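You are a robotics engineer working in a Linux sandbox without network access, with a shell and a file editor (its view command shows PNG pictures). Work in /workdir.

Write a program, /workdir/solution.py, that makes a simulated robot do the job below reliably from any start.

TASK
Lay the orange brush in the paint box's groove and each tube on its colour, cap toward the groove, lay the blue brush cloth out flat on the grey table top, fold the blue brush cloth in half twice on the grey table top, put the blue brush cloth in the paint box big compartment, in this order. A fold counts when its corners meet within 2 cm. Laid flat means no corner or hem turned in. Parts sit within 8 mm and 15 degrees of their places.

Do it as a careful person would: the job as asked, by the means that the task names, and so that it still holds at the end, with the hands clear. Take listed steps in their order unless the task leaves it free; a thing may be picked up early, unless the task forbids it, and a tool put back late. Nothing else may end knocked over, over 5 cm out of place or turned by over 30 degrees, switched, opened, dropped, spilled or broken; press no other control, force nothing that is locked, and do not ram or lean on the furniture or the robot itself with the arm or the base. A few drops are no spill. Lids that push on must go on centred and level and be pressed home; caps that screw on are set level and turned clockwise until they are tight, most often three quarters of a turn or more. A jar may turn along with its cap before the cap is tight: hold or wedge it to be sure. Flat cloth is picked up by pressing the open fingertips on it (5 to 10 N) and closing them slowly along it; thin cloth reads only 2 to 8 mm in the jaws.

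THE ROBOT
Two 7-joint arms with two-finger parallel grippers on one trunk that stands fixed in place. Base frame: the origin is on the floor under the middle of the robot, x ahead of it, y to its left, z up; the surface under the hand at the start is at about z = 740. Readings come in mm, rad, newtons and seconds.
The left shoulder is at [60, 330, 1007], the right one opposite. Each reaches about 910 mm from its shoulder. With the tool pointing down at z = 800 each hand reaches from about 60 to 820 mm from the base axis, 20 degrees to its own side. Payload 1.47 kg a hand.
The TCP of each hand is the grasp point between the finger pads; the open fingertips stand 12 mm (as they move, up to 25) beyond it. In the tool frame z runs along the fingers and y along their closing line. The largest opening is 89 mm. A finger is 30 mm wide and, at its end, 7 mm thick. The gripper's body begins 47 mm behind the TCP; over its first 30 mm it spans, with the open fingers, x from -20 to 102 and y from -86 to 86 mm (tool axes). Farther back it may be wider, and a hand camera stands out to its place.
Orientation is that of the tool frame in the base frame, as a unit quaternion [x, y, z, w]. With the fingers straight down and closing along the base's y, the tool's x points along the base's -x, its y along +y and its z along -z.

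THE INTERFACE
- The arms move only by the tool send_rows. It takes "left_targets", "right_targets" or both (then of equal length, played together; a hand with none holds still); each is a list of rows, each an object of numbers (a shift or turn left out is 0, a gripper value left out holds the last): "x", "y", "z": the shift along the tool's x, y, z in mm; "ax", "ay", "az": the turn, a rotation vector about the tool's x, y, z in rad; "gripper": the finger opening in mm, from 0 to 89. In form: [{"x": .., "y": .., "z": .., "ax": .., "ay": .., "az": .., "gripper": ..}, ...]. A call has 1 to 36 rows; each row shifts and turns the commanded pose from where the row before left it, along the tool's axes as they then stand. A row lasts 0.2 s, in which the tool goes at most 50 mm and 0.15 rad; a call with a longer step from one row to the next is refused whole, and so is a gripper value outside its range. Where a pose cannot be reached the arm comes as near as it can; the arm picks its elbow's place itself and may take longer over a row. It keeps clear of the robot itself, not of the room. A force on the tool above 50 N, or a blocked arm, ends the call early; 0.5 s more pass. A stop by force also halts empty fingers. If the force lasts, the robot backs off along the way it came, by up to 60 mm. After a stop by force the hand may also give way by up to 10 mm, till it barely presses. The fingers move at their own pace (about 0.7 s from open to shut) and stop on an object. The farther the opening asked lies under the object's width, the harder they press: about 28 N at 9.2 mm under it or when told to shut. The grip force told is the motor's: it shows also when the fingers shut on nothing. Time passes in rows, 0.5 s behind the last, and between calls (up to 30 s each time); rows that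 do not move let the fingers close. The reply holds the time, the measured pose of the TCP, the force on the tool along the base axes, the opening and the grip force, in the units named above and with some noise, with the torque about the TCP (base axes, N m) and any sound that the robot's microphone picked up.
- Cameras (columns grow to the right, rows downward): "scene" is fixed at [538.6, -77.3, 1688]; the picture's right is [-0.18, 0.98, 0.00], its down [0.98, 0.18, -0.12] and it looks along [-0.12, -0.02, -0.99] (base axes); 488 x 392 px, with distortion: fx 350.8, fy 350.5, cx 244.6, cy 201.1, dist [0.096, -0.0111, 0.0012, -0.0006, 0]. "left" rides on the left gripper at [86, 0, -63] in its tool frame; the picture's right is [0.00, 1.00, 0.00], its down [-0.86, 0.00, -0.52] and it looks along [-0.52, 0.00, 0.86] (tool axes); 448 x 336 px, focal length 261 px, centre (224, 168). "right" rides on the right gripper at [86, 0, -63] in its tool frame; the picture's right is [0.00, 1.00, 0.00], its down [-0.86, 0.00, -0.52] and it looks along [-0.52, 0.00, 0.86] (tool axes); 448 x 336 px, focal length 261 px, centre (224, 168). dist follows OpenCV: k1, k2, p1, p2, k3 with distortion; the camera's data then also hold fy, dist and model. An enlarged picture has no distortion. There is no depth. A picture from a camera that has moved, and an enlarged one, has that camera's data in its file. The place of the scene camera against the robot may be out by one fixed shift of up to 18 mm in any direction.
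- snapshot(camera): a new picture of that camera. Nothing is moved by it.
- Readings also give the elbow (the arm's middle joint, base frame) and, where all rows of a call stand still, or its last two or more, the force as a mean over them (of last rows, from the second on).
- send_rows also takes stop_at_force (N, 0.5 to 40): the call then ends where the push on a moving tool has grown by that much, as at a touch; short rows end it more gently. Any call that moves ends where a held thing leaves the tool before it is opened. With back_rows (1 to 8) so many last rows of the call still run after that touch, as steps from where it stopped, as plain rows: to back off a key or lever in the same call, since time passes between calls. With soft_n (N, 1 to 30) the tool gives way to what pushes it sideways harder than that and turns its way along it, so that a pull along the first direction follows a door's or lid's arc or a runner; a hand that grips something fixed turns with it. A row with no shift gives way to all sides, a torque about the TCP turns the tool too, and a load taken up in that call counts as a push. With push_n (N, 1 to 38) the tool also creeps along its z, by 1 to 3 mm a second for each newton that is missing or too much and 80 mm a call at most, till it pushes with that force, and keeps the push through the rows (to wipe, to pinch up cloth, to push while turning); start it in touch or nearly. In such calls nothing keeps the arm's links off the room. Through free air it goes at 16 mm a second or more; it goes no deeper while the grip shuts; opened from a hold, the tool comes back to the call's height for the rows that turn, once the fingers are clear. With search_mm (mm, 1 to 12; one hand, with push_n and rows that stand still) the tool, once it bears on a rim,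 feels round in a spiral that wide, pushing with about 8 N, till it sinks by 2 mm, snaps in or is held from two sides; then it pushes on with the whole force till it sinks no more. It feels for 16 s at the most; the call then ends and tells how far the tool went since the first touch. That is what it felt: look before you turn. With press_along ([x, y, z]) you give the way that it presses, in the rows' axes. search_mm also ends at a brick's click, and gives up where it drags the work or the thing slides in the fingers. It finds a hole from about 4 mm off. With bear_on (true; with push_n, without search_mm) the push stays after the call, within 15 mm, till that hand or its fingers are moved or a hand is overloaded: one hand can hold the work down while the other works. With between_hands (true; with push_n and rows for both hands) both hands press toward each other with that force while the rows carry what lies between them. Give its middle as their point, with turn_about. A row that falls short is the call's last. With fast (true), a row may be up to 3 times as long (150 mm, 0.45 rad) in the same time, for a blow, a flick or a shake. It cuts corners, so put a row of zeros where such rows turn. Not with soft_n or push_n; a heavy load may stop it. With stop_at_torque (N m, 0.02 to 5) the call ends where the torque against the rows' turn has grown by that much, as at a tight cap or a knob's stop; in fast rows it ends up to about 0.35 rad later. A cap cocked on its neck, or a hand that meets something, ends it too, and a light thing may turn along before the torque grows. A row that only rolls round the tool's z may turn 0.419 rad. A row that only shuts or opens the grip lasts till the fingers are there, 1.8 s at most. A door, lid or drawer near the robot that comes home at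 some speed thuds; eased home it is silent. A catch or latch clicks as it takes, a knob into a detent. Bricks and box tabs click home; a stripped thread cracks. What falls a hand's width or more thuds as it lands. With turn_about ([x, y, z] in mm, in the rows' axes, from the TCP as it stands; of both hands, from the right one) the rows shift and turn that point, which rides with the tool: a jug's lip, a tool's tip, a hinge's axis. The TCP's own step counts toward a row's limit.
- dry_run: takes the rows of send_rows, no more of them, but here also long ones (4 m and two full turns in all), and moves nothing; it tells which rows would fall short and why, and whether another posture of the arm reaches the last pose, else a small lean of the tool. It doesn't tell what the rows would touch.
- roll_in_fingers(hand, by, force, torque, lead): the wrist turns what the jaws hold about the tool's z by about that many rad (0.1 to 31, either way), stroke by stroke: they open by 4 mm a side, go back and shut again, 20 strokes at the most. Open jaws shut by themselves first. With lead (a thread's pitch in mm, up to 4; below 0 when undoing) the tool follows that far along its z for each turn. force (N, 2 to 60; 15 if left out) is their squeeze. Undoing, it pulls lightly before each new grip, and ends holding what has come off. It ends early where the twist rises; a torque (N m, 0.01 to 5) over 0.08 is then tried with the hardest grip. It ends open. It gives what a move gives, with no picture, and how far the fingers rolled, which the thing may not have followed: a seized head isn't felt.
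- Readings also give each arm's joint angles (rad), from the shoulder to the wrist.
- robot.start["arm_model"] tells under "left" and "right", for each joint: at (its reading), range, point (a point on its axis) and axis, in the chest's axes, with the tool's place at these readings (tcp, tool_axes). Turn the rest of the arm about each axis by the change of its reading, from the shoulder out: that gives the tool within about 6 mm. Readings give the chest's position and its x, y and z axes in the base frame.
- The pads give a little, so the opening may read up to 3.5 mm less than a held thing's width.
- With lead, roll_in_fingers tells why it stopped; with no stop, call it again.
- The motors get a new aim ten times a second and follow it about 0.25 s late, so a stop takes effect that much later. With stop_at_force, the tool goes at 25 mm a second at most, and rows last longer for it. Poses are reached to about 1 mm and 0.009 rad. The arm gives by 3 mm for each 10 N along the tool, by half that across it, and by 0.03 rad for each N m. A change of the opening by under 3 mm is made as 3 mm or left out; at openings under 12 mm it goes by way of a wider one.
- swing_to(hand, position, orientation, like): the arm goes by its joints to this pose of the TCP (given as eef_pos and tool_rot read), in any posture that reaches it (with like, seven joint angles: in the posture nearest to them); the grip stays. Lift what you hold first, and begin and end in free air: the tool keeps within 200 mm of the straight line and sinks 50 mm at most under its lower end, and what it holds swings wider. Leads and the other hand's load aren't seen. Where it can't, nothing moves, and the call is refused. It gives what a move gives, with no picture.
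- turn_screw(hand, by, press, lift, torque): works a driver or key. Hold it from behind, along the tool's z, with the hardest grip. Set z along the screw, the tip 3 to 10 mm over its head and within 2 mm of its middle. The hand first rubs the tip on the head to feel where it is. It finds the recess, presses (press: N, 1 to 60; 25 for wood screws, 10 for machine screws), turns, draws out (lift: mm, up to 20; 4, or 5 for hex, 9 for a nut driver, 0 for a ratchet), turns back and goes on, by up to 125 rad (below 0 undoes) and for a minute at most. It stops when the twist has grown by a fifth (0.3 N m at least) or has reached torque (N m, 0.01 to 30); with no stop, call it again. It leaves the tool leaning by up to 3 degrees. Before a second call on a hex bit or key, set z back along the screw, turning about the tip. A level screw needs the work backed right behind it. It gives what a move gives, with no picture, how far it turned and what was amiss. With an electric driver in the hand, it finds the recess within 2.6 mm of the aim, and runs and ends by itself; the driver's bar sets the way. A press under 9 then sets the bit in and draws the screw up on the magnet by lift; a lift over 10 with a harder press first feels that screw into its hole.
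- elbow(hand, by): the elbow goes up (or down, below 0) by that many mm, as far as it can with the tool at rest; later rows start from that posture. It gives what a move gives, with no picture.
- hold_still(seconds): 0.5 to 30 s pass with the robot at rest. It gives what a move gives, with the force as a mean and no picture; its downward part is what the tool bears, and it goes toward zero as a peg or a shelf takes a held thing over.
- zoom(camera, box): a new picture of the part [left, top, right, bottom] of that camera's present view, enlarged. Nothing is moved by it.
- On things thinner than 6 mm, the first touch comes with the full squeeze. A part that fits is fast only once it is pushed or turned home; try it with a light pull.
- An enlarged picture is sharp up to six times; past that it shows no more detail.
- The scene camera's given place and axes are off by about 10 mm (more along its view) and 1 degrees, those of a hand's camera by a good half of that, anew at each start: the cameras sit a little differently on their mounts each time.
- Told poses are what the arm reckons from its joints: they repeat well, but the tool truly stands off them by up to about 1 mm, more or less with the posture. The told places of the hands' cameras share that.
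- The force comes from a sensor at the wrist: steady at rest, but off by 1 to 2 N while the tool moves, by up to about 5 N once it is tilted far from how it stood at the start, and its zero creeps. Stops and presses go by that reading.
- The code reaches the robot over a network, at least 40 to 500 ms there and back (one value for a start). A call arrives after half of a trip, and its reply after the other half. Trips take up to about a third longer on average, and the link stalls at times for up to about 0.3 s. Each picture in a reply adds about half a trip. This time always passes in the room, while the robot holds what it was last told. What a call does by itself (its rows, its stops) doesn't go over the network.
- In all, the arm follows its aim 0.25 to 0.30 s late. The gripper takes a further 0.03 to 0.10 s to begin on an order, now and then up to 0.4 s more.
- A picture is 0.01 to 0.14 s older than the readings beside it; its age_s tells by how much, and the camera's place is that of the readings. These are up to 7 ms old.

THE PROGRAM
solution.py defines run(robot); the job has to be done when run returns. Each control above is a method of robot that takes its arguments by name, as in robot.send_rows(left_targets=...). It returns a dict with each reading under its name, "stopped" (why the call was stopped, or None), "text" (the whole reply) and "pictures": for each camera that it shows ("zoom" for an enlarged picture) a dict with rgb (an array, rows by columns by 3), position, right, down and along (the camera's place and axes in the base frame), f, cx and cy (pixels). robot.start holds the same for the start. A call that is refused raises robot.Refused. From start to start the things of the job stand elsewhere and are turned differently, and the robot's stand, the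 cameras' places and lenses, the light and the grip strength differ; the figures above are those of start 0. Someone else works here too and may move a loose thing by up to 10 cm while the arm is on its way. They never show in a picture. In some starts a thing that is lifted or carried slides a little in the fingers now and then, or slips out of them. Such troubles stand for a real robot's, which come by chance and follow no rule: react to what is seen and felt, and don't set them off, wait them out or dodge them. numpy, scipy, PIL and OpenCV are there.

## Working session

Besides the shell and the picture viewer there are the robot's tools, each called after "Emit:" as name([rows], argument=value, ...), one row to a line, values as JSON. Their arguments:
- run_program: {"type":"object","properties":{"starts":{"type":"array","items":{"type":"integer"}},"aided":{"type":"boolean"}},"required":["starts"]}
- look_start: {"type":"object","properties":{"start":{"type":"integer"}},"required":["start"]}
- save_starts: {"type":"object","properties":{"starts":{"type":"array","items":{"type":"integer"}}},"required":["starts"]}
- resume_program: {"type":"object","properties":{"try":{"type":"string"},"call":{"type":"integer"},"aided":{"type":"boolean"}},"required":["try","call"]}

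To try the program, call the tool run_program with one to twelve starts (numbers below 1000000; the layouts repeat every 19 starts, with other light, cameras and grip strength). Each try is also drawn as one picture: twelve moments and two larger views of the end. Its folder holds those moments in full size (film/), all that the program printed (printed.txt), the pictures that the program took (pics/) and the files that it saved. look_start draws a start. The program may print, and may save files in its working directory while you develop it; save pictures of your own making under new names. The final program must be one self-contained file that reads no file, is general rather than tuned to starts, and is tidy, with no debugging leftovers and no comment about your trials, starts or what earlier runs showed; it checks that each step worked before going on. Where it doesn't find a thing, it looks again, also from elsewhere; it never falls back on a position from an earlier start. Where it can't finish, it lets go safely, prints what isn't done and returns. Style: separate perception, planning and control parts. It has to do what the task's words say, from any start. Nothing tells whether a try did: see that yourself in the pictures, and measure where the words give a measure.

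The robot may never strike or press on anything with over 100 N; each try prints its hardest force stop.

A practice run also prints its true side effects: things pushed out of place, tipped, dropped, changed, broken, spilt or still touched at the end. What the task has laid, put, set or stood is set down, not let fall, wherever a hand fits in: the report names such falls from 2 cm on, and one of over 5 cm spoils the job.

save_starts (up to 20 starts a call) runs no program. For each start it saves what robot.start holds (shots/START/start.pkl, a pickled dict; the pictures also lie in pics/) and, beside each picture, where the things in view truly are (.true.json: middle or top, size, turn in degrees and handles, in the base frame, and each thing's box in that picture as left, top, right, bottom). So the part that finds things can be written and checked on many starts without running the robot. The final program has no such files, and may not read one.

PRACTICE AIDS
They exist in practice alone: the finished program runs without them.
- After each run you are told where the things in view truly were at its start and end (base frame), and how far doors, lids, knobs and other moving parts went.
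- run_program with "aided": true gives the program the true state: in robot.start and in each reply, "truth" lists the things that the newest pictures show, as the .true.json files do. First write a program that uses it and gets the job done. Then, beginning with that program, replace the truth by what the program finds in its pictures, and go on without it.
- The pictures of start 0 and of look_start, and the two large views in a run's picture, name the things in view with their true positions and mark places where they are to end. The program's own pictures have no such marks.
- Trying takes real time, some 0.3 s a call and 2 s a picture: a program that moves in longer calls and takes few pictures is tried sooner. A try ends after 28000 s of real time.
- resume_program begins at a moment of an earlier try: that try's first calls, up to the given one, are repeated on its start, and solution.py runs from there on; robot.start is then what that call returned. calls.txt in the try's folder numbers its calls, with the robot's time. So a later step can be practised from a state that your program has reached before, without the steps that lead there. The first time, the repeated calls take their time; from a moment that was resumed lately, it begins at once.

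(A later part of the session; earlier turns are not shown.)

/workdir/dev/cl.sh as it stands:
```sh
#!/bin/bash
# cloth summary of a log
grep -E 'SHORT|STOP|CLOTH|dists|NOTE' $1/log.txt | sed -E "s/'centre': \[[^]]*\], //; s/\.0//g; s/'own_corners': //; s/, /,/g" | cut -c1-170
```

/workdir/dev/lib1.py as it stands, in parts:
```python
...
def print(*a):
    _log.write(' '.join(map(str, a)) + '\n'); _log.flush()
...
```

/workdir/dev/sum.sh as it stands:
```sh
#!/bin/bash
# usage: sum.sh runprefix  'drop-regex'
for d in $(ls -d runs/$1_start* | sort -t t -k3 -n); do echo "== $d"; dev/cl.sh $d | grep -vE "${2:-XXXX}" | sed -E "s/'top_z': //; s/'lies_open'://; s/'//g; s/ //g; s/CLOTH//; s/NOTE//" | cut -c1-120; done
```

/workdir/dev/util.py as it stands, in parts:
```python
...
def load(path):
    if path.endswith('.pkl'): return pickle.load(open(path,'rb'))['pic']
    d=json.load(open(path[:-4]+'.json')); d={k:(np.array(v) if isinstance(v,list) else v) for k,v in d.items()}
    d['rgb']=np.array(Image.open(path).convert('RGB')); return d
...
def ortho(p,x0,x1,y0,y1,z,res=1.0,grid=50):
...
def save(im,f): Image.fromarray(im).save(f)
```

Emit:
run_program(starts=[0,1,2,3,4,6,7,9,10,11,12,13], aided=true)

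```text
start 0: the program ran to its end; ended at 149 s after 72 calls; force stops 0; side effects: none; picture: runs/014_start0/film.png
truly, at the start (base frame, mm): white small tube middle [548.0, 146.0, 754.0], turned -90.0 degrees; yellow small tube middle [444.0, 14.0, 754.0], turned 90.0 degrees; red small tube middle [548.0, 15.0, 754.0], turned 90.0 degrees; green small tube middle [444.0, 146.0, 754.0], turned -90.0 degrees; blue small tube middle [496.0, 14.0, 754.0], turned 90.0 degrees; black small tube middle [496.0, 146.0, 754.0], turned -90.0 degrees; blue brush cloth middle [714.0, 22.0, 747.0], its own corners [[559.0, 201.0, 751.0], [513.0, -79.0, 741.0], [867.0, -151.0, 741.0], [907.0, 149.0, 741.0]], 100% lying open; grey table top top [573.0, -370.0, 740.0], turned 90.0 degrees; paint box big compartment top [512.0, 80.0, 746.0], turned -90.0 degrees; canvas key middle [441.0, 319.0, 759.0], turned -180.0 degrees; canvas key middle [389.0, 319.0, 759.0], turned -180.0 degrees; paint box middle [438.0, 80.0, 753.0], turned -90.0 degrees; canvas key middle [493.0, 319.0, 759.0], turned -180.0 degrees; canvas key middle [337.0, 319.0, 759.0], turned -180.0 degrees; key rest middle [415.0, 355.0, 748.0], turned -90.0 degrees; canvas key middle [441.0, 399.0, 759.0], turned -180.0 degrees
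truly, at the end (base frame, mm): white small tube middle [548.0, 146.0, 754.0], turned -90.0 degrees; yellow small tube middle [444.0, 14.0, 754.0], turned 90.0 degrees; red small tube middle [548.0, 15.0, 754.0], turned 90.0 degrees; green small tube middle [444.0, 146.0, 754.0], turned -90.0 degrees; blue small tube middle [496.0, 14.0, 754.0], turned 90.0 degrees; black small tube middle [496.0, 146.0, 754.0], turned -90.0 degrees; orange brush middle [589.0, 81.0, 752.0], turned -90.0 degrees; blue brush cloth middle [534.0, -153.0, 753.0], its own corners [[625.0, -131.0, 741.0], [627.0, -120.0, 741.0], [628.0, -117.0, 742.0], [618.0, -144.0, 746.0]], 23% lying open; grey table top top [573.0, -370.0, 740.0], turned 90.0 degrees; paint box big compartment top [512.0, 80.0, 746.0], turned -90.0 degrees; canvas key middle [337.0, 399.0, 759.0], turned -180.0 degrees; canvas key middle [389.0, 399.0, 759.0], turned -180.0 degrees; canvas key middle [441.0, 399.0, 759.0], turned -180.0 degrees; canvas key middle [337.0, 319.0, 759.0], turned -180.0 degrees; canvas key middle [389.0, 319.0, 759.0], turned -180.0 degrees; key rest middle [415.0, 355.0, 748.0], turned -90.0 degrees

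start 1: the program ran to its end; ended at 160 s after 72 calls; force stops 0; side effects: none; picture: runs/014_start1/film.png
truly, at the start (base frame, mm): white small tube middle [548.0, 246.0, 754.0], turned -90.0 degrees; yellow small tube middle [444.0, 114.0, 754.0], turned 90.0 degrees; red small tube middle [548.0, 114.0, 754.0], turned 90.0 degrees; green small tube middle [444.0, 246.0, 754.0], turned -90.0 degrees; blue small tube middle [496.0, 114.0, 754.0], turned 90.0 degrees; black small tube middle [496.0, 246.0, 754.0], turned -90.0 degrees; orange brush middle [589.0, 180.0, 752.0], turned -90.0 degrees; blue brush cloth middle [754.0, 210.0, 745.0], its own corners [[567.0, 351.0, 741.0], [580.0, 63.0, 752.0], [932.0, 63.0, 741.0], [928.0, 365.0, 741.0]], 100% lying open; grey table top top [572.0, -270.0, 740.0], turned 90.0 degrees; paint box big compartment top [512.0, 180.0, 746.0], turned -90.0 degrees; canvas key middle [441.0, 419.0, 759.0], turned -180.0 degrees; canvas key middle [493.0, 419.0, 759.0], turned -180.0 degrees; canvas key middle [389.0, 419.0, 759.0], turned -180.0 degrees; key rest middle [415.0, 455.0, 748.0], turned -90.0 degrees; canvas key middle [337.0, 419.0, 759.0], turned -180.0 degrees; canvas key middle [441.0, 499.0, 759.0], turned 180.0 degrees
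truly, at the end (base frame, mm): white small tube middle [548.0, 246.0, 754.0], turned -90.0 degrees; yellow small tube middle [444.0, 114.0, 754.0], turned 90.0 degrees; red small tube middle [548.0, 114.0, 754.0], turned 90.0 degrees; green small tube middle [444.0, 246.0, 754.0], turned -90.0 degrees; blue small tube middle [496.0, 114.0, 754.0], turned 90.0 degrees; black small tube middle [496.0, 246.0, 754.0], turned -90.0 degrees; orange brush middle [589.0, 180.0, 752.0], turned -90.0 degrees; blue brush cloth middle [531.0, -70.0, 746.0], its own corners [[616.0, -11.0, 742.0], [608.0, 22.0, 741.0], [603.0, 18.0, 744.0], [612.0, -7.0, 741.0]], 29% lying open; grey table top top [572.0, -270.0, 740.0], turned 90.0 degrees; paint box big compartment top [512.0, 180.0, 746.0], turned -90.0 degrees; canvas key middle [337.0, 499.0, 759.0], turned 180.0 degrees; canvas key middle [337.0, 419.0, 759.0], turned -180.0 degrees; canvas key middle [389.0, 499.0, 759.0], turned 180.0 degrees; canvas key middle [389.0, 419.0, 759.0], turned -180.0 degrees; folded t-shirt middle [385.0, -693.0, 771.0], turned -89.0 degrees; canvas key middle [441.0, 499.0, 759.0], turned 180.0 degrees

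start 2: the program ran to its end; ended at 150 s after 72 calls; force stops 1, the hardest at 50 N; side effects: none; picture: runs/014_start2/film.png
truly, at the start (base frame, mm): white small tube middle [548.0, 246.0, 754.0], turned -90.0 degrees; yellow small tube middle [444.0, 114.0, 754.0], turned 90.0 degrees; red small tube middle [548.0, 114.0, 754.0], turned 90.0 degrees; green small tube middle [444.0, 246.0, 754.0], turned -90.0 degrees; blue small tube middle [496.0, 114.0, 754.0], turned 90.0 degrees; black small tube middle [496.0, 246.0, 754.0], turned -90.0 degrees; orange brush middle [589.0, 180.0, 752.0], turned -90.0 degrees; blue brush cloth middle [725.0, 129.0, 746.0], its own corners [[531.0, 264.0, 764.0], [553.0, -23.0, 741.0], [915.0, -2.0, 741.0], [882.0, 299.0, 741.0]], 100% lying open; grey table top top [573.0, -270.0, 740.0], turned 90.0 degrees; paint box big compartment top [512.0, 180.0, 746.0], turned -90.0 degrees; canvas key middle [389.0, 419.0, 759.0], turned -180.0 degrees; canvas key middle [441.0, 419.0, 759.0], turned -180.0 degrees; canvas key middle [337.0, 419.0, 759.0], turned -180.0 degrees; canvas key middle [493.0, 419.0, 759.0], turned -180.0 degrees; key rest middle [415.0, 455.0, 748.0], turned -90.0 degrees; canvas key middle [389.0, 499.0, 759.0], turned 180.0 degrees
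truly, at the end (base frame, mm): white small tube middle [548.0, 247.0, 754.0], turned -90.0 degrees; yellow small tube middle [444.0, 116.0, 754.0], turned 90.0 degrees; red small tube middle [548.0, 116.0, 754.0], turned 90.0 degrees; green small tube middle [444.0, 247.0, 754.0], turned -90.0 degrees; blue small tube middle [496.0, 116.0, 754.0], turned 90.0 degrees; black small tube middle [496.0, 247.0, 754.0], turned -90.0 degrees; orange brush middle [589.0, 182.0, 752.0], turned -90.0 degrees; blue brush cloth middle [537.0, -68.0, 746.0], its own corners [[622.0, -16.0, 742.0], [620.0, 21.0, 741.0], [613.0, 17.0, 743.0], [617.0, -11.0, 741.0]], 29% lying open; grey table top top [573.0, -270.0, 740.0], turned 90.0 degrees; paint box big compartment top [512.0, 182.0, 746.0], turned -90.0 degrees; canvas key middle [337.0, 499.0, 759.0], turned 180.0 degrees; canvas key middle [337.0, 419.0, 759.0], turned -180.0 degrees; canvas key middle [389.0, 499.0, 759.0], turned 180.0 degrees; canvas key middle [389.0, 419.0, 759.0], turned -180.0 degrees; folded t-shirt middle [385.0, -693.0, 771.0], turned -89.0 degrees; canvas key middle [441.0, 499.0, 759.0], turned 180.0 degrees

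start 3: the program ran to its end; ended at 157 s after 72 calls; force stops 0; side effects: none; picture: runs/014_start3/film.png
truly, at the start (base frame, mm): white small tube middle [548.0, 296.0, 754.0], turned -90.0 degrees; yellow small tube middle [444.0, 164.0, 754.0], turned 90.0 degrees; red small tube middle [548.0, 164.0, 754.0], turned 90.0 degrees; green small tube middle [444.0, 296.0, 754.0], turned -90.0 degrees; blue small tube middle [496.0, 164.0, 754.0], turned 90.0 degrees; black small tube middle [496.0, 296.0, 754.0], turned -90.0 degrees; orange brush middle [589.0, 230.0, 752.0], turned -90.0 degrees; blue brush cloth middle [763.0, 214.0, 745.0], its own corners [[576.0, 348.0, 747.0], [597.0, 60.0, 741.0], [928.0, 82.0, 741.0], [923.0, 381.0, 741.0]], 99% lying open; grey table top top [573.0, -220.0, 740.0], turned 90.0 degrees; paint box big compartment top [512.0, 230.0, 746.0], turned -90.0 degrees; paint box middle [438.0, 230.0, 753.0], turned -90.0 degrees; canvas key middle [389.0, 469.0, 759.0], turned -180.0 degrees; canvas key middle [337.0, 469.0, 759.0], turned -180.0 degrees; canvas key middle [441.0, 469.0, 759.0], turned -180.0 degrees; canvas key middle [493.0, 469.0, 759.0], turned -180.0 degrees; key rest middle [415.0, 505.0, 748.0], turned -90.0 degrees
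truly, at the end (base frame, mm): white small tube middle [564.0, 250.0, 754.0], turned -95.0 degrees; yellow small tube middle [452.0, 126.0, 754.0], turned 87.0 degrees; red small tube middle [556.0, 119.0, 754.0], turned 87.0 degrees; green small tube middle [461.0, 257.0, 754.0], turned -95.0 degrees; blue small tube middle [504.0, 122.0, 754.0], turned 87.0 degrees; black small tube middle [512.0, 254.0, 754.0], turned -95.0 degrees; orange brush middle [601.0, 180.0, 752.0], turned -94.0 degrees; blue brush cloth middle [536.0, -30.0, 746.0], its own corners [[622.0, 24.0, 743.0], [610.0, 25.0, 744.0], [609.0, 36.0, 741.0], [619.0, 29.0, 741.0]], 27% lying open; grey table top top [573.0, -220.0, 740.0], turned 90.0 degrees; paint box big compartment top [525.0, 179.0, 746.0], turned -94.0 degrees; canvas key middle [337.0, 469.0, 759.0], turned -180.0 degrees; folded t-shirt middle [385.0, -643.0, 771.0], turned -89.0 degrees; canvas key middle [389.0, 469.0, 759.0], turned -180.0 degrees; canvas key middle [337.0, 549.0, 759.0], turned 180.0 degrees; canvas key middle [389.0, 549.0, 759.0], turned 180.0 degrees; folded t-shirt middle [393.0, -638.0, 750.0], turned -91.0 degrees

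start 4: the program ran to its end; ended at 144 s after 72 calls; force stops 0; side effects: none; picture: runs/014_start4/film.png
truly, at the start (base frame, mm): white small tube middle [548.0, 246.0, 754.0], turned -90.0 degrees; yellow small tube middle [444.0, 114.0, 754.0], turned 90.0 degrees; red small tube middle [548.0, 115.0, 754.0], turned 90.0 degrees; green small tube middle [444.0, 246.0, 754.0], turned -90.0 degrees; blue small tube middle [496.0, 114.0, 754.0], turned 90.0 degrees; black small tube middle [496.0, 246.0, 754.0], turned -90.0 degrees; blue brush cloth middle [736.0, 174.0, 746.0], its own corners [[571.0, 346.0, 761.0], [543.0, 53.0, 766.0], [896.0, 6.0, 741.0], [926.0, 307.0, 741.0]], 100% lying open; grey table top top [573.0, -270.0, 740.0], turned 90.0 degrees; paint box big compartment top [512.0, 180.0, 746.0], turned -90.0 degrees; canvas key middle [493.0, 419.0, 759.0], turned -180.0 degrees; canvas key middle [441.0, 419.0, 759.0], turned -180.0 degrees; paint box middle [438.0, 180.0, 753.0], turned -90.0 degrees; canvas key middle [493.0, 499.0, 759.0], turned -180.0 degrees; key rest middle [415.0, 455.0, 748.0], turned -90.0 degrees; canvas key middle [441.0, 499.0, 759.0], turned -180.0 degrees; canvas key middle [337.0, 419.0, 759.0], turned -180.0 degrees
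truly, at the end (base frame, mm): white small tube middle [548.0, 194.0, 754.0], turned -87.0 degrees; yellow small tube middle [453.0, 53.0, 755.0], turned 92.0 degrees; red small tube middle [559.0, 58.0, 755.0], turned 93.0 degrees; green small tube middle [445.0, 187.0, 754.0], turned -88.0 degrees; blue small tube middle [504.0, 58.0, 755.0], turned 93.0 degrees; black small tube middle [497.0, 190.0, 754.0], turned -88.0 degrees; orange brush middle [594.0, 129.0, 753.0], turned -86.0 degrees; blue brush cloth middle [535.0, -58.0, 752.0], its own corners [[625.0, -16.0, 742.0], [615.0, 9.0, 774.0], [611.0, -5.0, 784.0], [621.0, -10.0, 741.0]], 23% lying open; grey table top top [573.0, -270.0, 740.0], turned 90.0 degrees; paint box big compartment top [519.0, 119.0, 747.0], turned -88.0 degrees; canvas key middle [337.0, 419.0, 759.0], turned -180.0 degrees; canvas key middle [389.0, 419.0, 759.0], turned -180.0 degrees; folded t-shirt middle [385.0, -693.0, 771.0], turned -89.0 degrees; key rest middle [415.0, 455.0, 748.0], turned -90.0 degrees; canvas key middle [441.0, 419.0, 759.0], turned -180.0 degrees; folded t-shirt middle [394.0, -688.0, 750.0], turned -91.0 degrees

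start 6: the program ran to its end; ended at 138 s after 72 calls; force stops 0; side effects: none; picture: runs/014_start6/film.png
truly, at the start (base frame, mm): white small tube middle [548.0, 246.0, 754.0], turned -90.0 degrees; yellow small tube middle [444.0, 114.0, 754.0], turned 90.0 degrees; red small tube middle [548.0, 115.0, 754.0], turned 90.0 degrees; green small tube middle [444.0, 246.0, 754.0], turned -90.0 degrees; blue small tube middle [496.0, 114.0, 754.0], turned 90.0 degrees; black small tube middle [496.0, 246.0, 754.0], turned -90.0 degrees; blue brush cloth middle [738.0, 120.0, 745.0], its own corners [[575.0, 291.0, 748.0], [542.0, 3.0, 741.0], [900.0, -44.0, 741.0], [925.0, 257.0, 741.0]], 100% lying open; grey table top top [573.0, -270.0, 740.0], turned 90.0 degrees; paint box big compartment top [512.0, 180.0, 746.0], turned -90.0 degrees; canvas key middle [441.0, 419.0, 759.0], turned -180.0 degrees; canvas key middle [389.0, 419.0, 759.0], turned -180.0 degrees; canvas key middle [493.0, 419.0, 759.0], turned -180.0 degrees; canvas key middle [337.0, 419.0, 759.0], turned -180.0 degrees; key rest middle [415.0, 455.0, 748.0], turned -90.0 degrees; canvas key middle [441.0, 499.0, 759.0], turned -180.0 degrees; canvas key middle [389.0, 499.0, 759.0], turned -180.0 degrees
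truly, at the end (base frame, mm): white small tube middle [548.0, 247.0, 754.0], turned -90.0 degrees; yellow small tube middle [444.0, 116.0, 754.0], turned 90.0 degrees; red small tube middle [548.0, 116.0, 754.0], turned 90.0 degrees; green small tube middle [444.0, 247.0, 754.0], turned -90.0 degrees; blue small tube middle [496.0, 116.0, 754.0], turned 90.0 degrees; black small tube middle [496.0, 247.0, 754.0], turned -90.0 degrees; orange brush middle [589.0, 182.0, 752.0], turned -90.0 degrees; blue brush cloth middle [535.0, -62.0, 746.0], its own corners [[622.0, -4.0, 742.0], [620.0, 18.0, 741.0], [615.0, 15.0, 749.0], [618.0, 1.0, 741.0]], 27% lying open; grey table top top [573.0, -270.0, 740.0], turned 90.0 degrees; paint box big compartment top [512.0, 182.0, 746.0], turned -90.0 degrees; canvas key middle [389.0, 419.0, 759.0], turned -180.0 degrees; folded t-shirt middle [385.0, -693.0, 771.0], turned -89.0 degrees; canvas key middle [441.0, 499.0, 759.0], turned -180.0 degrees; key rest middle [415.0, 455.0, 748.0], turned -90.0 degrees; canvas key middle [441.0, 419.0, 759.0], turned -180.0 degrees; folded t-shirt middle [394.0, -688.0, 750.0], turned -91.0 degrees

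start 7: the program ran to its end; ended at 133 s after 72 calls; force stops 0; side effects: none; picture: runs/014_start7/film.png
truly, at the start (base frame, mm): white small tube middle [548.0, 246.0, 754.0], turned -90.0 degrees; yellow small tube middle [444.0, 114.0, 754.0], turned 90.0 degrees; red small tube middle [548.0, 114.0, 754.0], turned 90.0 degrees; green small tube middle [444.0, 246.0, 754.0], turned -90.0 degrees; blue small tube middle [496.0, 114.0, 754.0], turned 90.0 degrees; black small tube middle [496.0, 246.0, 754.0], turned -90.0 degrees; orange brush middle [589.0, 180.0, 752.0], turned -90.0 degrees; blue brush cloth middle [762.0, 202.0, 745.0], its own corners [[553.0, 308.0, 766.0], [617.0, 20.0, 754.0], [949.0, 104.0, 762.0], [902.0, 383.0, 741.0]], 98% lying open; grey table top top [572.0, -270.0, 740.0], turned 90.0 degrees; paint box big compartment top [512.0, 180.0, 746.0], turned -90.0 degrees; paint box middle [438.0, 180.0, 753.0], turned -90.0 degrees; canvas key middle [389.0, 419.0, 759.0], turned -180.0 degrees; canvas key middle [441.0, 419.0, 759.0], turned -180.0 degrees; canvas key middle [337.0, 419.0, 759.0], turned -180.0 degrees; canvas key middle [493.0, 419.0, 759.0], turned -180.0 degrees; key rest middle [415.0, 455.0, 748.0], turned -90.0 degrees
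truly, at the end (base frame, mm): white small tube middle [548.0, 246.0, 754.0], turned -90.0 degrees; yellow small tube middle [444.0, 114.0, 754.0], turned 90.0 degrees; red small tube middle [548.0, 114.0, 754.0], turned 90.0 degrees; green small tube middle [444.0, 246.0, 754.0], turned -90.0 degrees; blue small tube middle [496.0, 114.0, 754.0], turned 90.0 degrees; black small tube middle [496.0, 246.0, 754.0], turned -90.0 degrees; orange brush middle [589.0, 180.0, 752.0], turned -90.0 degrees; blue brush cloth middle [536.0, -65.0, 747.0], its own corners [[616.0, 12.0, 742.0], [615.0, 11.0, 744.0], [618.0, 0.0, 746.0], [608.0, 12.0, 741.0]], 25% lying open; grey table top top [572.0, -270.0, 740.0], turned 90.0 degrees; paint box big compartment top [512.0, 180.0, 746.0], turned -90.0 degrees; canvas key middle [337.0, 499.0, 759.0], turned 180.0 degrees; canvas key middle [337.0, 419.0, 759.0], turned -180.0 degrees; canvas key middle [389.0, 499.0, 759.0], turned 180.0 degrees; canvas key middle [389.0, 419.0, 759.0], turned -180.0 degrees; folded t-shirt middle [385.0, -693.0, 771.0], turned -89.0 degrees; canvas key middle [441.0, 499.0, 759.0], turned 180.0 degrees

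start 9: the program ran to its end; ended at 155 s after 72 calls; force stops 0; side effects: none; picture: runs/014_start9/film.png
truly, at the start (base frame, mm): white small tube middle [548.0, 246.0, 754.0], turned -90.0 degrees; yellow small tube middle [444.0, 114.0, 754.0], turned 90.0 degrees; red small tube middle [548.0, 114.0, 754.0], turned 90.0 degrees; green small tube middle [444.0, 246.0, 754.0], turned -90.0 degrees; blue small tube middle [496.0, 114.0, 754.0], turned 90.0 degrees; black small tube middle [496.0, 246.0, 754.0], turned -90.0 degrees; blue brush cloth middle [726.0, 150.0, 746.0], its own corners [[528.0, 278.0, 756.0], [560.0, -7.0, 741.0], [920.0, 25.0, 741.0], [879.0, 324.0, 741.0]], 100% lying open; grey table top top [573.0, -270.0, 740.0], turned 90.0 degrees; paint box big compartment top [512.0, 180.0, 746.0], turned -90.0 degrees; canvas key middle [493.0, 419.0, 759.0], turned -180.0 degrees; canvas key middle [441.0, 419.0, 759.0], turned -180.0 degrees; paint box middle [438.0, 180.0, 753.0], turned -90.0 degrees; canvas key middle [389.0, 419.0, 759.0], turned -180.0 degrees; key rest middle [415.0, 455.0, 748.0], turned -90.0 degrees; canvas key middle [493.0, 499.0, 759.0], turned 180.0 degrees; canvas key middle [441.0, 499.0, 759.0], turned 180.0 degrees
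truly, at the end (base frame, mm): white small tube middle [548.0, 246.0, 754.0], turned -90.0 degrees; yellow small tube middle [444.0, 114.0, 754.0], turned 90.0 degrees; red small tube middle [548.0, 114.0, 754.0], turned 90.0 degrees; green small tube middle [444.0, 246.0, 754.0], turned -90.0 degrees; blue small tube middle [496.0, 114.0, 754.0], turned 90.0 degrees; black small tube middle [496.0, 246.0, 754.0], turned -90.0 degrees; orange brush middle [589.0, 180.0, 752.0], turned -90.0 degrees; blue brush cloth middle [533.0, -66.0, 746.0], its own corners [[618.0, -9.0, 742.0], [604.0, 24.0, 741.0], [608.0, -85.0, 765.0], [615.0, -2.0, 741.0]], 28% lying open; grey table top top [573.0, -270.0, 740.0], turned 90.0 degrees; paint box big compartment top [512.0, 180.0, 746.0], turned -90.0 degrees; canvas key middle [337.0, 499.0, 759.0], turned 180.0 degrees; canvas key middle [337.0, 419.0, 759.0], turned -180.0 degrees; canvas key middle [389.0, 499.0, 759.0], turned 180.0 degrees; canvas key middle [389.0, 419.0, 759.0], turned -180.0 degrees; folded t-shirt middle [385.0, -693.0, 771.0], turned -89.0 degrees; canvas key middle [441.0, 499.0, 759.0], turned 180.0 degrees

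start 10: the program ran to its end; ended at 128 s after 72 calls; force stops 0; side effects: none; picture: runs/014_start10/film.png
truly, at the start (base frame, mm): white small tube middle [548.0, 246.0, 754.0], turned -90.0 degrees; yellow small tube middle [444.0, 114.0, 754.0], turned 90.0 degrees; red small tube middle [548.0, 115.0, 754.0], turned 90.0 degrees; green small tube middle [444.0, 246.0, 754.0], turned -90.0 degrees; blue small tube middle [496.0, 114.0, 754.0], turned 90.0 degrees; black small tube middle [496.0, 246.0, 754.0], turned -90.0 degrees; orange brush middle [589.0, 181.0, 752.0], turned -90.0 degrees; blue brush cloth middle [764.0, 137.0, 744.0], its own corners [[617.0, 311.0, 760.0], [573.0, 25.0, 748.0], [930.0, -21.0, 741.0], [922.0, 274.0, 741.0]], 94% lying open; grey table top top [573.0, -270.0, 740.0], turned 90.0 degrees; paint box big compartment top [512.0, 180.0, 746.0], turned -90.0 degrees; canvas key middle [493.0, 419.0, 759.0], turned -180.0 degrees; canvas key middle [493.0, 499.0, 759.0], turned -180.0 degrees; canvas key middle [389.0, 419.0, 759.0], turned -180.0 degrees; key rest middle [415.0, 455.0, 748.0], turned -90.0 degrees; paint box middle [438.0, 180.0, 753.0], turned -90.0 degrees; canvas key middle [337.0, 419.0, 759.0], turned -180.0 degrees
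truly, at the end (base frame, mm): white small tube middle [545.0, 258.0, 754.0], turned -89.0 degrees; yellow small tube middle [445.0, 124.0, 754.0], turned 91.0 degrees; red small tube middle [549.0, 127.0, 754.0], turned 91.0 degrees; green small tube middle [441.0, 256.0, 754.0], turned -88.0 degrees; blue small tube middle [497.0, 126.0, 754.0], turned 91.0 degrees; black small tube middle [493.0, 257.0, 754.0], turned -89.0 degrees; orange brush middle [588.0, 194.0, 752.0], turned -89.0 degrees; blue brush cloth middle [532.0, -49.0, 746.0], its own corners [[613.0, 30.0, 741.0], [613.0, 25.0, 744.0], [592.0, 20.0, 746.0], [627.0, 6.0, 741.0]], 27% lying open; grey table top top [573.0, -270.0, 740.0], turned 90.0 degrees; paint box big compartment top [511.0, 192.0, 746.0], turned -89.0 degrees; canvas key middle [337.0, 499.0, 759.0], turned -180.0 degrees; canvas key middle [337.0, 419.0, 759.0], turned -180.0 degrees; canvas key middle [389.0, 419.0, 759.0], turned -180.0 degrees; folded t-shirt middle [385.0, -693.0, 771.0], turned -89.0 degrees; key rest middle [415.0, 455.0, 748.0], turned -90.0 degrees; canvas key middle [441.0, 419.0, 759.0], turned -180.0 degrees

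start 11: the program ran to its end; ended at 131 s after 72 calls; force stops 0; side effects: none; picture: runs/014_start11/film.png
truly, at the start (base frame, mm): white small tube middle [548.0, 246.0, 754.0], turned -90.0 degrees; yellow small tube middle [444.0, 114.0, 754.0], turned 90.0 degrees; red small tube middle [548.0, 115.0, 754.0], turned 90.0 degrees; green small tube middle [444.0, 246.0, 754.0], turned -90.0 degrees; blue small tube middle [496.0, 114.0, 754.0], turned 90.0 degrees; black small tube middle [496.0, 246.0, 754.0], turned -90.0 degrees; orange brush middle [589.0, 181.0, 752.0], turned -90.0 degrees; blue brush cloth middle [758.0, 189.0, 745.0], its own corners [[555.0, 305.0, 762.0], [613.0, 12.0, 763.0], [921.0, 68.0, 741.0], [907.0, 366.0, 741.0]], 96% lying open; grey table top top [573.0, -270.0, 740.0], turned 90.0 degrees; paint box big compartment top [512.0, 180.0, 746.0], turned -90.0 degrees; long stretcher bar middle [275.0, 760.0, 757.0], turned 90.0 degrees; canvas key middle [337.0, 499.0, 759.0], turned -180.0 degrees; canvas key middle [389.0, 499.0, 759.0], turned -180.0 degrees; canvas key middle [441.0, 499.0, 759.0], turned -180.0 degrees; canvas key middle [337.0, 419.0, 759.0], turned -180.0 degrees; key rest middle [415.0, 455.0, 748.0], turned -90.0 degrees
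truly, at the end (base frame, mm): white small tube middle [548.0, 246.0, 754.0], turned -90.0 degrees; yellow small tube middle [444.0, 115.0, 754.0], turned 90.0 degrees; red small tube middle [548.0, 115.0, 754.0], turned 90.0 degrees; green small tube middle [444.0, 246.0, 754.0], turned -90.0 degrees; blue small tube middle [496.0, 115.0, 754.0], turned 90.0 degrees; black small tube middle [496.0, 246.0, 754.0], turned -90.0 degrees; orange brush middle [589.0, 181.0, 752.0], turned -90.0 degrees; blue brush cloth middle [523.0, -33.0, 751.0], its own corners [[604.0, 21.0, 743.0], [597.0, 1.0, 744.0], [616.0, -21.0, 741.0], [614.0, 14.0, 741.0]], 22% lying open; grey table top top [573.0, -270.0, 740.0], turned 90.0 degrees; paint box big compartment top [512.0, 180.0, 746.0], turned -90.0 degrees; canvas key middle [337.0, 499.0, 759.0], turned -180.0 degrees; canvas key middle [337.0, 419.0, 759.0], turned -180.0 degrees; canvas key middle [389.0, 499.0, 759.0], turned -180.0 degrees; canvas key middle [389.0, 419.0, 759.0], turned -180.0 degrees; folded t-shirt middle [385.0, -693.0, 771.0], turned -89.0 degrees; canvas key middle [441.0, 499.0, 759.0], turned -180.0 degrees

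start 12: the program ran to its end; ended at 139 s after 72 calls; force stops 0; side effects: none; picture: runs/014_start12/film.png
truly, at the start (base frame, mm): white small tube middle [548.0, 246.0, 754.0], turned -90.0 degrees; yellow small tube middle [444.0, 114.0, 754.0], turned 90.0 degrees; red small tube middle [548.0, 115.0, 754.0], turned 90.0 degrees; green small tube middle [444.0, 246.0, 754.0], turned -90.0 degrees; blue small tube middle [496.0, 114.0, 754.0], turned 90.0 degrees; black small tube middle [496.0, 246.0, 754.0], turned -90.0 degrees; blue brush cloth middle [730.0, 127.0, 746.0], its own corners [[560.0, 292.0, 754.0], [538.0, 4.0, 741.0], [897.0, -32.0, 741.0], [912.0, 270.0, 741.0]], 100% lying open; grey table top top [573.0, -270.0, 740.0], turned 90.0 degrees; paint box big compartment top [512.0, 180.0, 746.0], turned -90.0 degrees; canvas key middle [389.0, 419.0, 759.0], turned -180.0 degrees; canvas key middle [337.0, 419.0, 759.0], turned -180.0 degrees; paint box middle [438.0, 180.0, 753.0], turned -90.0 degrees; canvas key middle [441.0, 419.0, 759.0], turned -180.0 degrees; canvas key middle [493.0, 419.0, 759.0], turned -180.0 degrees; key rest middle [415.0, 455.0, 748.0], turned -90.0 degrees; canvas key middle [389.0, 499.0, 759.0], turned -180.0 degrees
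truly, at the end (base frame, mm): white small tube middle [577.0, 157.0, 754.0], turned -99.0 degrees; yellow small tube middle [454.0, 45.0, 754.0], turned 82.0 degrees; red small tube middle [558.0, 27.0, 754.0], turned 82.0 degrees; green small tube middle [475.0, 173.0, 754.0], turned -99.0 degrees; blue small tube middle [506.0, 36.0, 754.0], turned 82.0 degrees; black small tube middle [526.0, 165.0, 754.0], turned -99.0 degrees; orange brush middle [609.0, 86.0, 752.0], turned -98.0 degrees; blue brush cloth middle [528.0, -113.0, 746.0], its own corners [[617.0, -59.0, 742.0], [620.0, -55.0, 744.0], [618.0, -53.0, 748.0], [613.0, -58.0, 741.0]], 27% lying open; grey table top top [573.0, -270.0, 740.0], turned 90.0 degrees; paint box big compartment top [532.0, 97.0, 746.0], turned -99.0 degrees; canvas key middle [337.0, 499.0, 759.0], turned -180.0 degrees; canvas key middle [337.0, 419.0, 759.0], turned -180.0 degrees; canvas key middle [389.0, 499.0, 759.0], turned -180.0 degrees; canvas key middle [389.0, 419.0, 759.0], turned -180.0 degrees; folded t-shirt middle [385.0, -693.0, 771.0], turned -89.0 degrees; canvas key middle [441.0, 499.0, 759.0], turned -180.0 degrees

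start 13: the program ran to its end; ended at 131 s after 72 calls; force stops 0; side effects: none; picture: runs/014_start13/film.png
truly, at the start (base frame, mm): white small tube middle [548.0, 246.0, 754.0], turned -90.0 degrees; yellow small tube middle [444.0, 114.0, 754.0], turned 90.0 degrees; red small tube middle [548.0, 114.0, 754.0], turned 90.0 degrees; green small tube middle [444.0, 246.0, 754.0], turned -90.0 degrees; blue small tube middle [496.0, 114.0, 754.0], turned 90.0 degrees; black small tube middle [496.0, 246.0, 754.0], turned -90.0 degrees; blue brush cloth middle [715.0, 198.0, 747.0], its own corners [[534.0, 343.0, 739.0], [535.0, 58.0, 749.0], [889.0, 47.0, 741.0], [892.0, 349.0, 741.0]], 100% lying open; grey table top top [573.0, -270.0, 740.0], turned 90.0 degrees; paint box big compartment top [512.0, 180.0, 746.0], turned -90.0 degrees; paint box middle [438.0, 180.0, 753.0], turned -90.0 degrees; canvas key middle [389.0, 419.0, 759.0], turned -180.0 degrees; canvas key middle [337.0, 419.0, 759.0], turned -180.0 degrees; canvas key middle [441.0, 419.0, 759.0], turned -180.0 degrees; canvas key middle [493.0, 419.0, 759.0], turned -180.0 degrees; key rest middle [415.0, 455.0, 748.0], turned -90.0 degrees; canvas key middle [389.0, 499.0, 759.0], turned 180.0 degrees
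truly, at the end (base frame, mm): white small tube middle [548.0, 254.0, 754.0], turned -89.0 degrees; yellow small tube middle [446.0, 121.0, 754.0], turned 91.0 degrees; red small tube middle [550.0, 122.0, 754.0], turned 91.0 degrees; green small tube middle [444.0, 253.0, 754.0], turned -89.0 degrees; blue small tube middle [498.0, 122.0, 754.0], turned 91.0 degrees; black small tube middle [496.0, 253.0, 754.0], turned -89.0 degrees; orange brush middle [590.0, 189.0, 752.0], turned -89.0 degrees; blue brush cloth middle [533.0, -50.0, 748.0], its own corners [[619.0, 10.0, 743.0], [577.0, 26.0, 745.0], [613.0, 0.0, 755.0], [614.0, 15.0, 741.0]], 26% lying open; grey table top top [573.0, -270.0, 740.0], turned 90.0 degrees; paint box big compartment top [513.0, 188.0, 746.0], turned -89.0 degrees; canvas key middle [337.0, 499.0, 759.0], turned 180.0 degrees; canvas key middle [337.0, 419.0, 759.0], turned -180.0 degrees; canvas key middle [389.0, 499.0, 759.0], turned 180.0 degrees; canvas key middle [389.0, 419.0, 759.0], turned -180.0 degrees; folded t-shirt middle [385.0, -693.0, 771.0], turned -89.0 degrees; canvas key middle [441.0, 499.0, 759.0], turned 180.0 degrees
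```

```bash
cd /workdir; dev/sum.sh 014 'CLOTH (mid|top|held|slid|before|flat|fold1|back)|openings \[' | awk '/^dists\{03.*12/&&length($0)<32{next} {print}' | sed -E 's/F\[[^]]*\]//' | grep -v "^dists" ; cat > dev/pk.py <<'E'
import sys,glob; sys.path.insert(0,'dev')
from util import *
ims=[]; pre,tag,cols,half,res=sys.argv[1],sys.argv[2],int(sys.argv[3]),int(sys.argv[4]),float(sys.argv[5])
for d in sorted(glob.glob(f'runs/{pre}_start*'),key=lambda d:int(d.split('start')[1])):
    fs=sorted(glob.glob(d+f'/p*scene_{tag}.pkl'))
    for a,b in zip(fs[-2::-2][::-1],fs[::-2][::-1]):
        D=pickle.load(open(a,'rb')); c=[t for t in pickle.load(open(b,'rb'))['truth'] if t['name']=='blue brush cloth'][0]['centre']
        im=ortho(D['pic'],c[0]-half,c[0]+half,c[1]-half,c[1]+half,745,res,0); cv2.putText(im,d.split('start')[1],(3,12),0,0.45,(255,0,255)); ims.append(im)
h=min(i.shape[0] for i in ims); w=min(i.shape[1] for i in ims); ims=[i[:h,:w] for i in ims]
while len(ims)%cols: ims.append(ims[0]*0)
save(np.vstack([np.hstack(ims[i:i+cols]) for i in range(0,len(ims),cols)]),'v/a.png')
E
python3 dev/pk.py 014 fold2 6 125 1.0
```

```text
== runs/014_start0
(88,90,0,0,44)
touchz-2.6lever35.1
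openings8
[48]fold2{786,[[622,-114,742],[615,-100,744],[616,-103,747],[620,-109,741]],0.25}
(45,60,1,8)
touchz-1lever-21.1
openings3.6
[55]lifted{825,[[620,-136,794],[615,-133,814],[616,-145,818],[623,-124,741]],0.23}
(70,85,0,0)
touchz-6.6lever62.8
openings7.2
[67]lifted{862,[[617,-127,800],[612,-113,821],[612,-119,838],[620,-136,797]],0.15}
== runs/014_start1
(98,90,0,0,44)
touchz-3lever32.8
openings8.3
[48]fold2{781,[[622,-14,742],[616,-3,743],[617,-7,745],[619,-9,741]],0.26}
(45,60,0,8)
touchz0.6lever-36.2
openings2.9
[55]lifted{815,[[621,-13,745],[612,2,798],[619,-12,807],[618,-9,741]],0.25}
(55,70,0.5,7)
touchz18.3lever-47.1
openings1.9
[67]lifted{810,[[616,-11,742],[608,22,741],[605,16,756],[612,-7,741]],0.28}
== runs/014_start2
(88,125,0,0,44)
touchz-2.8lever35.3
openings8.4
[48]fold2{782,[[622,-16,742],[619,21,741],[614,18,744],[617,-11,741]],0.28}
(36,50,1,9)
touchz19.4lever-28.3
openings0
[55]lifted{782,[[622,-16,742],[619,21,741],[614,18,744],[617,-11,741]],0.29}
(45,60,0,10)
STOPstoppedinrow4(lefthand):theforceonthetoolpasseditslimitat50N(thereadingsarefromafterthe
touchz18.8lever-36.5
openings0
[67]lifted{782,[[622,-16,742],[619,21,741],[614,18,744],[617,-11,741]],0.28}
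== runs/014_start3
(98,125,0,0,44)
touchz-2.3lever30.9
openings8.4
[48]fold2{767,[[622,33,742],[622,67,741],[621,61,743],[620,37,741]],0.28}
(70,85,0,0)
touchz8.8lever-55.5
openings12.9
[55]lifted{823,[[624,43,742],[626,76,741],[587,71,802],[621,47,741]],0.29}
(45,60,1,8)
touchz-0.9lever-18.3
openings30.4
[67]lifted{770,[[622,23,743],[608,23,745],[610,28,743],[619,28,741]],0.25}
== runs/014_start4
(88,125,1,0,44)
touchz-2.6lever18.8
openings7.1
[48]fold2{784,[[627,1,743],[623,44,755],[624,44,757],[625,7,741]],0.28}
(55,70,0.5,7)
touchz5.5lever-36
openings9.7
[55]lifted{821,[[625,-11,743],[622,14,804],[619,6,799],[622,-7,741]],0.24}
(45,60,0,8)
touchz5.1lever-21.1
openings11.2
[67]lifted{828,[[626,-14,743],[618,-5,823],[611,-23,813],[623,-9,741]],0.22}
== runs/014_start6
(98,90,1,0,44)
touchz-2.9lever38
openings8
[48]fold2{771,[[622,5,742],[620,17,743],[618,11,746],[620,11,741]],0.26}
(45,60,0,10)
touchz19.1lever-41.9
openings1.1
[55]lifted{798,[[623,4,742],[621,16,743],[607,20,750],[620,10,741]],0.26}
(36,50,1,9)
touchz-0.2lever-29.2
openings2.7
[67]lifted{812,[[624,-4,743],[605,15,781],[606,5,807],[621,1,741]],0.24}
== runs/014_start7
(88,125,0,0.6,44)
touchz-2.9lever30.6
openings7.5
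[48]fold2{792,[[624,-17,742],[622,-5,744],[622,-13,746],[620,-12,741]],0.27}
(45,60,1,8)
touchz-0.9lever-47.2
openings3.1
[55]lifted{816,[[621,-31,800],[618,-31,806],[622,-40,811],[615,-22,797]],0.21}
(55,70,0.5,7)
touchz-2.1lever-53.6
openings3.9
[67]lifted{817,[[617,-26,807],[619,-27,809],[623,-34,807],[610,-13,798]],0.22}
== runs/014_start9
(98,110,0,0.6,44)
touchz-2.8lever32.9
openings7.6
[48]fold2{784,[[618,-10,743],[613,-4,746],[614,-10,747],[615,-2,741]],0.28}
(45,60,0,8)
touchz-0.5lever-35.4
openings2.9
[55]lifted{814,[[617,-8,745],[584,18,769],[615,-9,806],[615,-2,741]],0.26}
(45,60,0,10)
touchz19.1lever-35
openings0
[67]lifted{776,[[618,-9,742],[604,24,741],[606,-83,773],[615,-2,741]],0.28}
== runs/014_start10
(92,110,1,0.6,44)
touchz-2.5lever28.1
openings6.3
[48]fold2{781,[[618,14,743],[616,17,745],[610,12,747],[618,16,741]],0.27}
(36,50,1,9)
touchz-0.1lever-41.6
openings3.3
[55]lifted{824,[[616,4,796],[616,5,801],[612,-6,810],[629,6,741]],0.24}
(45,60,1,8)
touchz18.5lever-50
openings0
[67]lifted{779,[[613,30,741],[613,25,743],[595,20,746],[627,6,741]],0.27}
== runs/014_start11
(92,110,0,0,36)
touchz-2.6lever24.6
openings8.3
[48]fold2{774,[[618,-12,742],[612,16,741],[615,10,742],[615,-6,741]],0.28}
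(70,85,0,0)
touchz-5.6lever50
openings4.7
[55]lifted{822,[[620,5,743],[598,0,771],[601,12,791],[620,5,741]],0.21}
(45,60,0,8)
touchz-0.2lever-21.8
openings5
[67]lifted{834,[[603,21,759],[579,24,774],[585,21,784],[614,14,741]],0.21}
== runs/014_start12
(92,110,0,0.6,36)
touchz-2.6lever25
openings7
[48]fold2{773,[[625,-3,742],[623,24,743],[621,17,749],[622,-1,741]],0.28}
(55,70,0.5,7)
touchz8.2lever-37.1
openings27.5
[55]lifted{777,[[622,-21,742],[620,-18,743],[621,-19,745],[619,-17,741]],0.26}
(36,50,1,9)
touchz-0.4lever-7
openings29.1
[67]lifted{777,[[617,-62,742],[618,-64,743],[617,-65,745],[613,-62,741]],0.26}
== runs/014_start13
(92,110,1,0,36)
touchz-2.4lever25.9
openings6.8
[48]fold2{773,[[617,4,742],[607,31,741],[614,20,745],[612,9,741]],0.29}
(45,60,0,10)
touchz10.8lever-30.8
openings0
[55]lifted{773,[[617,4,742],[608,27,741],[615,20,747],[612,9,741]],0.28}
(70,85,0,0)
touchz9.6lever-50.9
openings4.4
[67]lifted{819,[[619,10,744],[568,40,775],[596,38,800],[614,15,741]],0.27}
```

View /workdir/v/a.png

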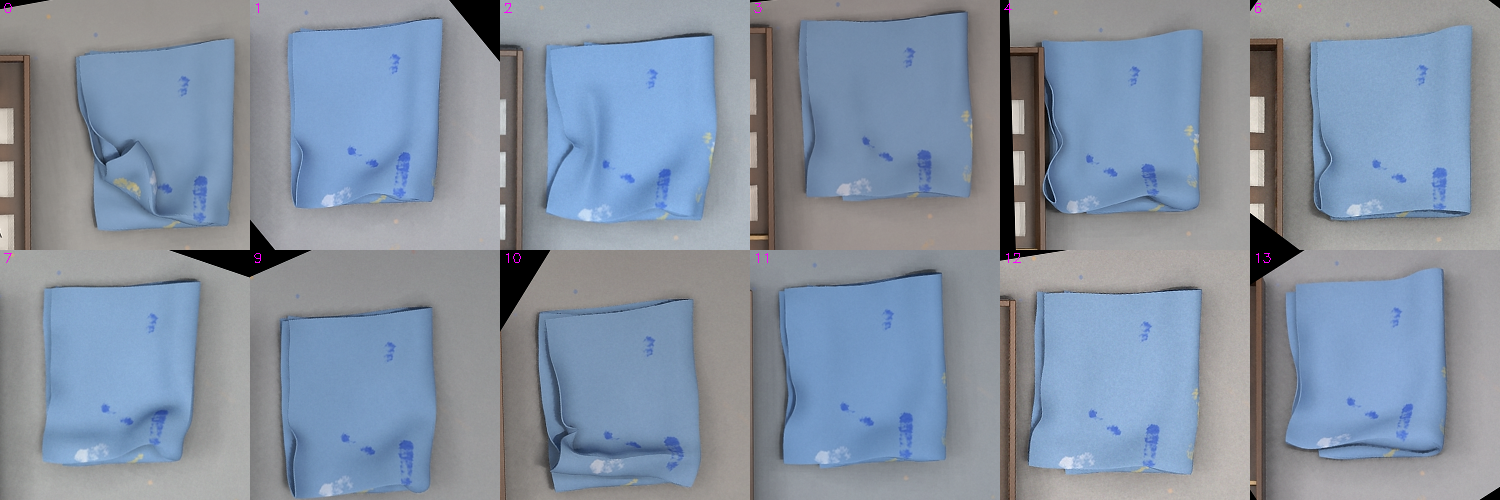

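```bash
cd /workdir && python3 - <<'E'
import pickle,glob
for s in (3,4,12):
    last=None
    for f in sorted(glob.glob(f'runs/014_start{s}/p*.pkl')):
        T=pickle.load(open(f,'rb'))['truth'] or []
        b=[t['top'] for t in T if t['name']=='paint box big compartment']
        if b and b!=last: print(s,f.split('/')[-1],b); last=b
for f in sorted(glob.glob('runs/014_start1/p*scene_fold*.pkl')):
    print([t for t in pickle.load(open(f,'rb'))['truth'] if 'cloth' in t['name']])
E
```

```text
3 p006_scene_slid.pkl [[512.0, 230.0, 746.0]]
3 p067_left_lifted.pkl [[525.0, 172.0, 746.0]]
3 p071_scene_back.pkl [[525.0, 179.0, 746.0]]
4 p006_scene_slid.pkl [[512.0, 180.0, 746.0]]
4 p055_left_lifted.pkl [[510.0, 145.0, 771.0]]
4 p059_scene_back.pkl [[513.0, 143.0, 746.0]]
4 p067_left_lifted.pkl [[516.0, 130.0, 770.0]]
4 p071_scene_back.pkl [[519.0, 119.0, 747.0]]
12 p006_scene_slid.pkl [[512.0, 180.0, 746.0]]
12 p055_left_lifted.pkl [[525.0, 129.0, 746.0]]
12 p067_left_lifted.pkl [[532.0, 90.0, 746.0]]
12 p071_scene_back.pkl [[532.0, 97.0, 746.0]]
[{'name': 'blue brush cloth', 'centre': [535.0, -148.0, 743.0], 'corners': [[450.0, -1.0, 760.0], [443.0, -300.0, 741.0], [622.0, -295.0, 741.0], [621.0, 7.0, 741.0]], 'top_z': 760.0, 'own_corners': [[618.0, 1.0, 757.0], [616.0, -291.0, 754.0], [622.0, -295.0, 741.0], [621.0, 7.0, 741.0]], 'lies_open': 0.52}]
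[{'name': 'blue brush cloth', 'centre': [535.0, -79.0, 747.0], 'corners': [[448.0, -12.0, 773.0], [448.0, -144.0, 751.0], [630.0, -155.0, 755.0], [616.0, -3.0, 743.0]], 'top_z': 781.0, 'own_corners': [[622.0, -14.0, 742.0], [616.0, -3.0, 743.0], [617.0, -7.0, 745.0], [619.0, -9.0, 741.0]], 'lies_open': 0.26}]
[{'name': 'blue brush cloth', 'centre': [535.0, -79.0, 747.0], 'corners': [[448.0, -12.0, 773.0], [448.0, -144.0, 751.0], [630.0, -155.0, 755.0], [616.0, -3.0, 743.0]], 'top_z': 781.0, 'own_corners': [[622.0, -14.0, 742.0], [616.0, -3.0, 743.0], [617.0, -7.0, 745.0], [619.0, -9.0, 741.0]], 'lies_open': 0.26}]
```

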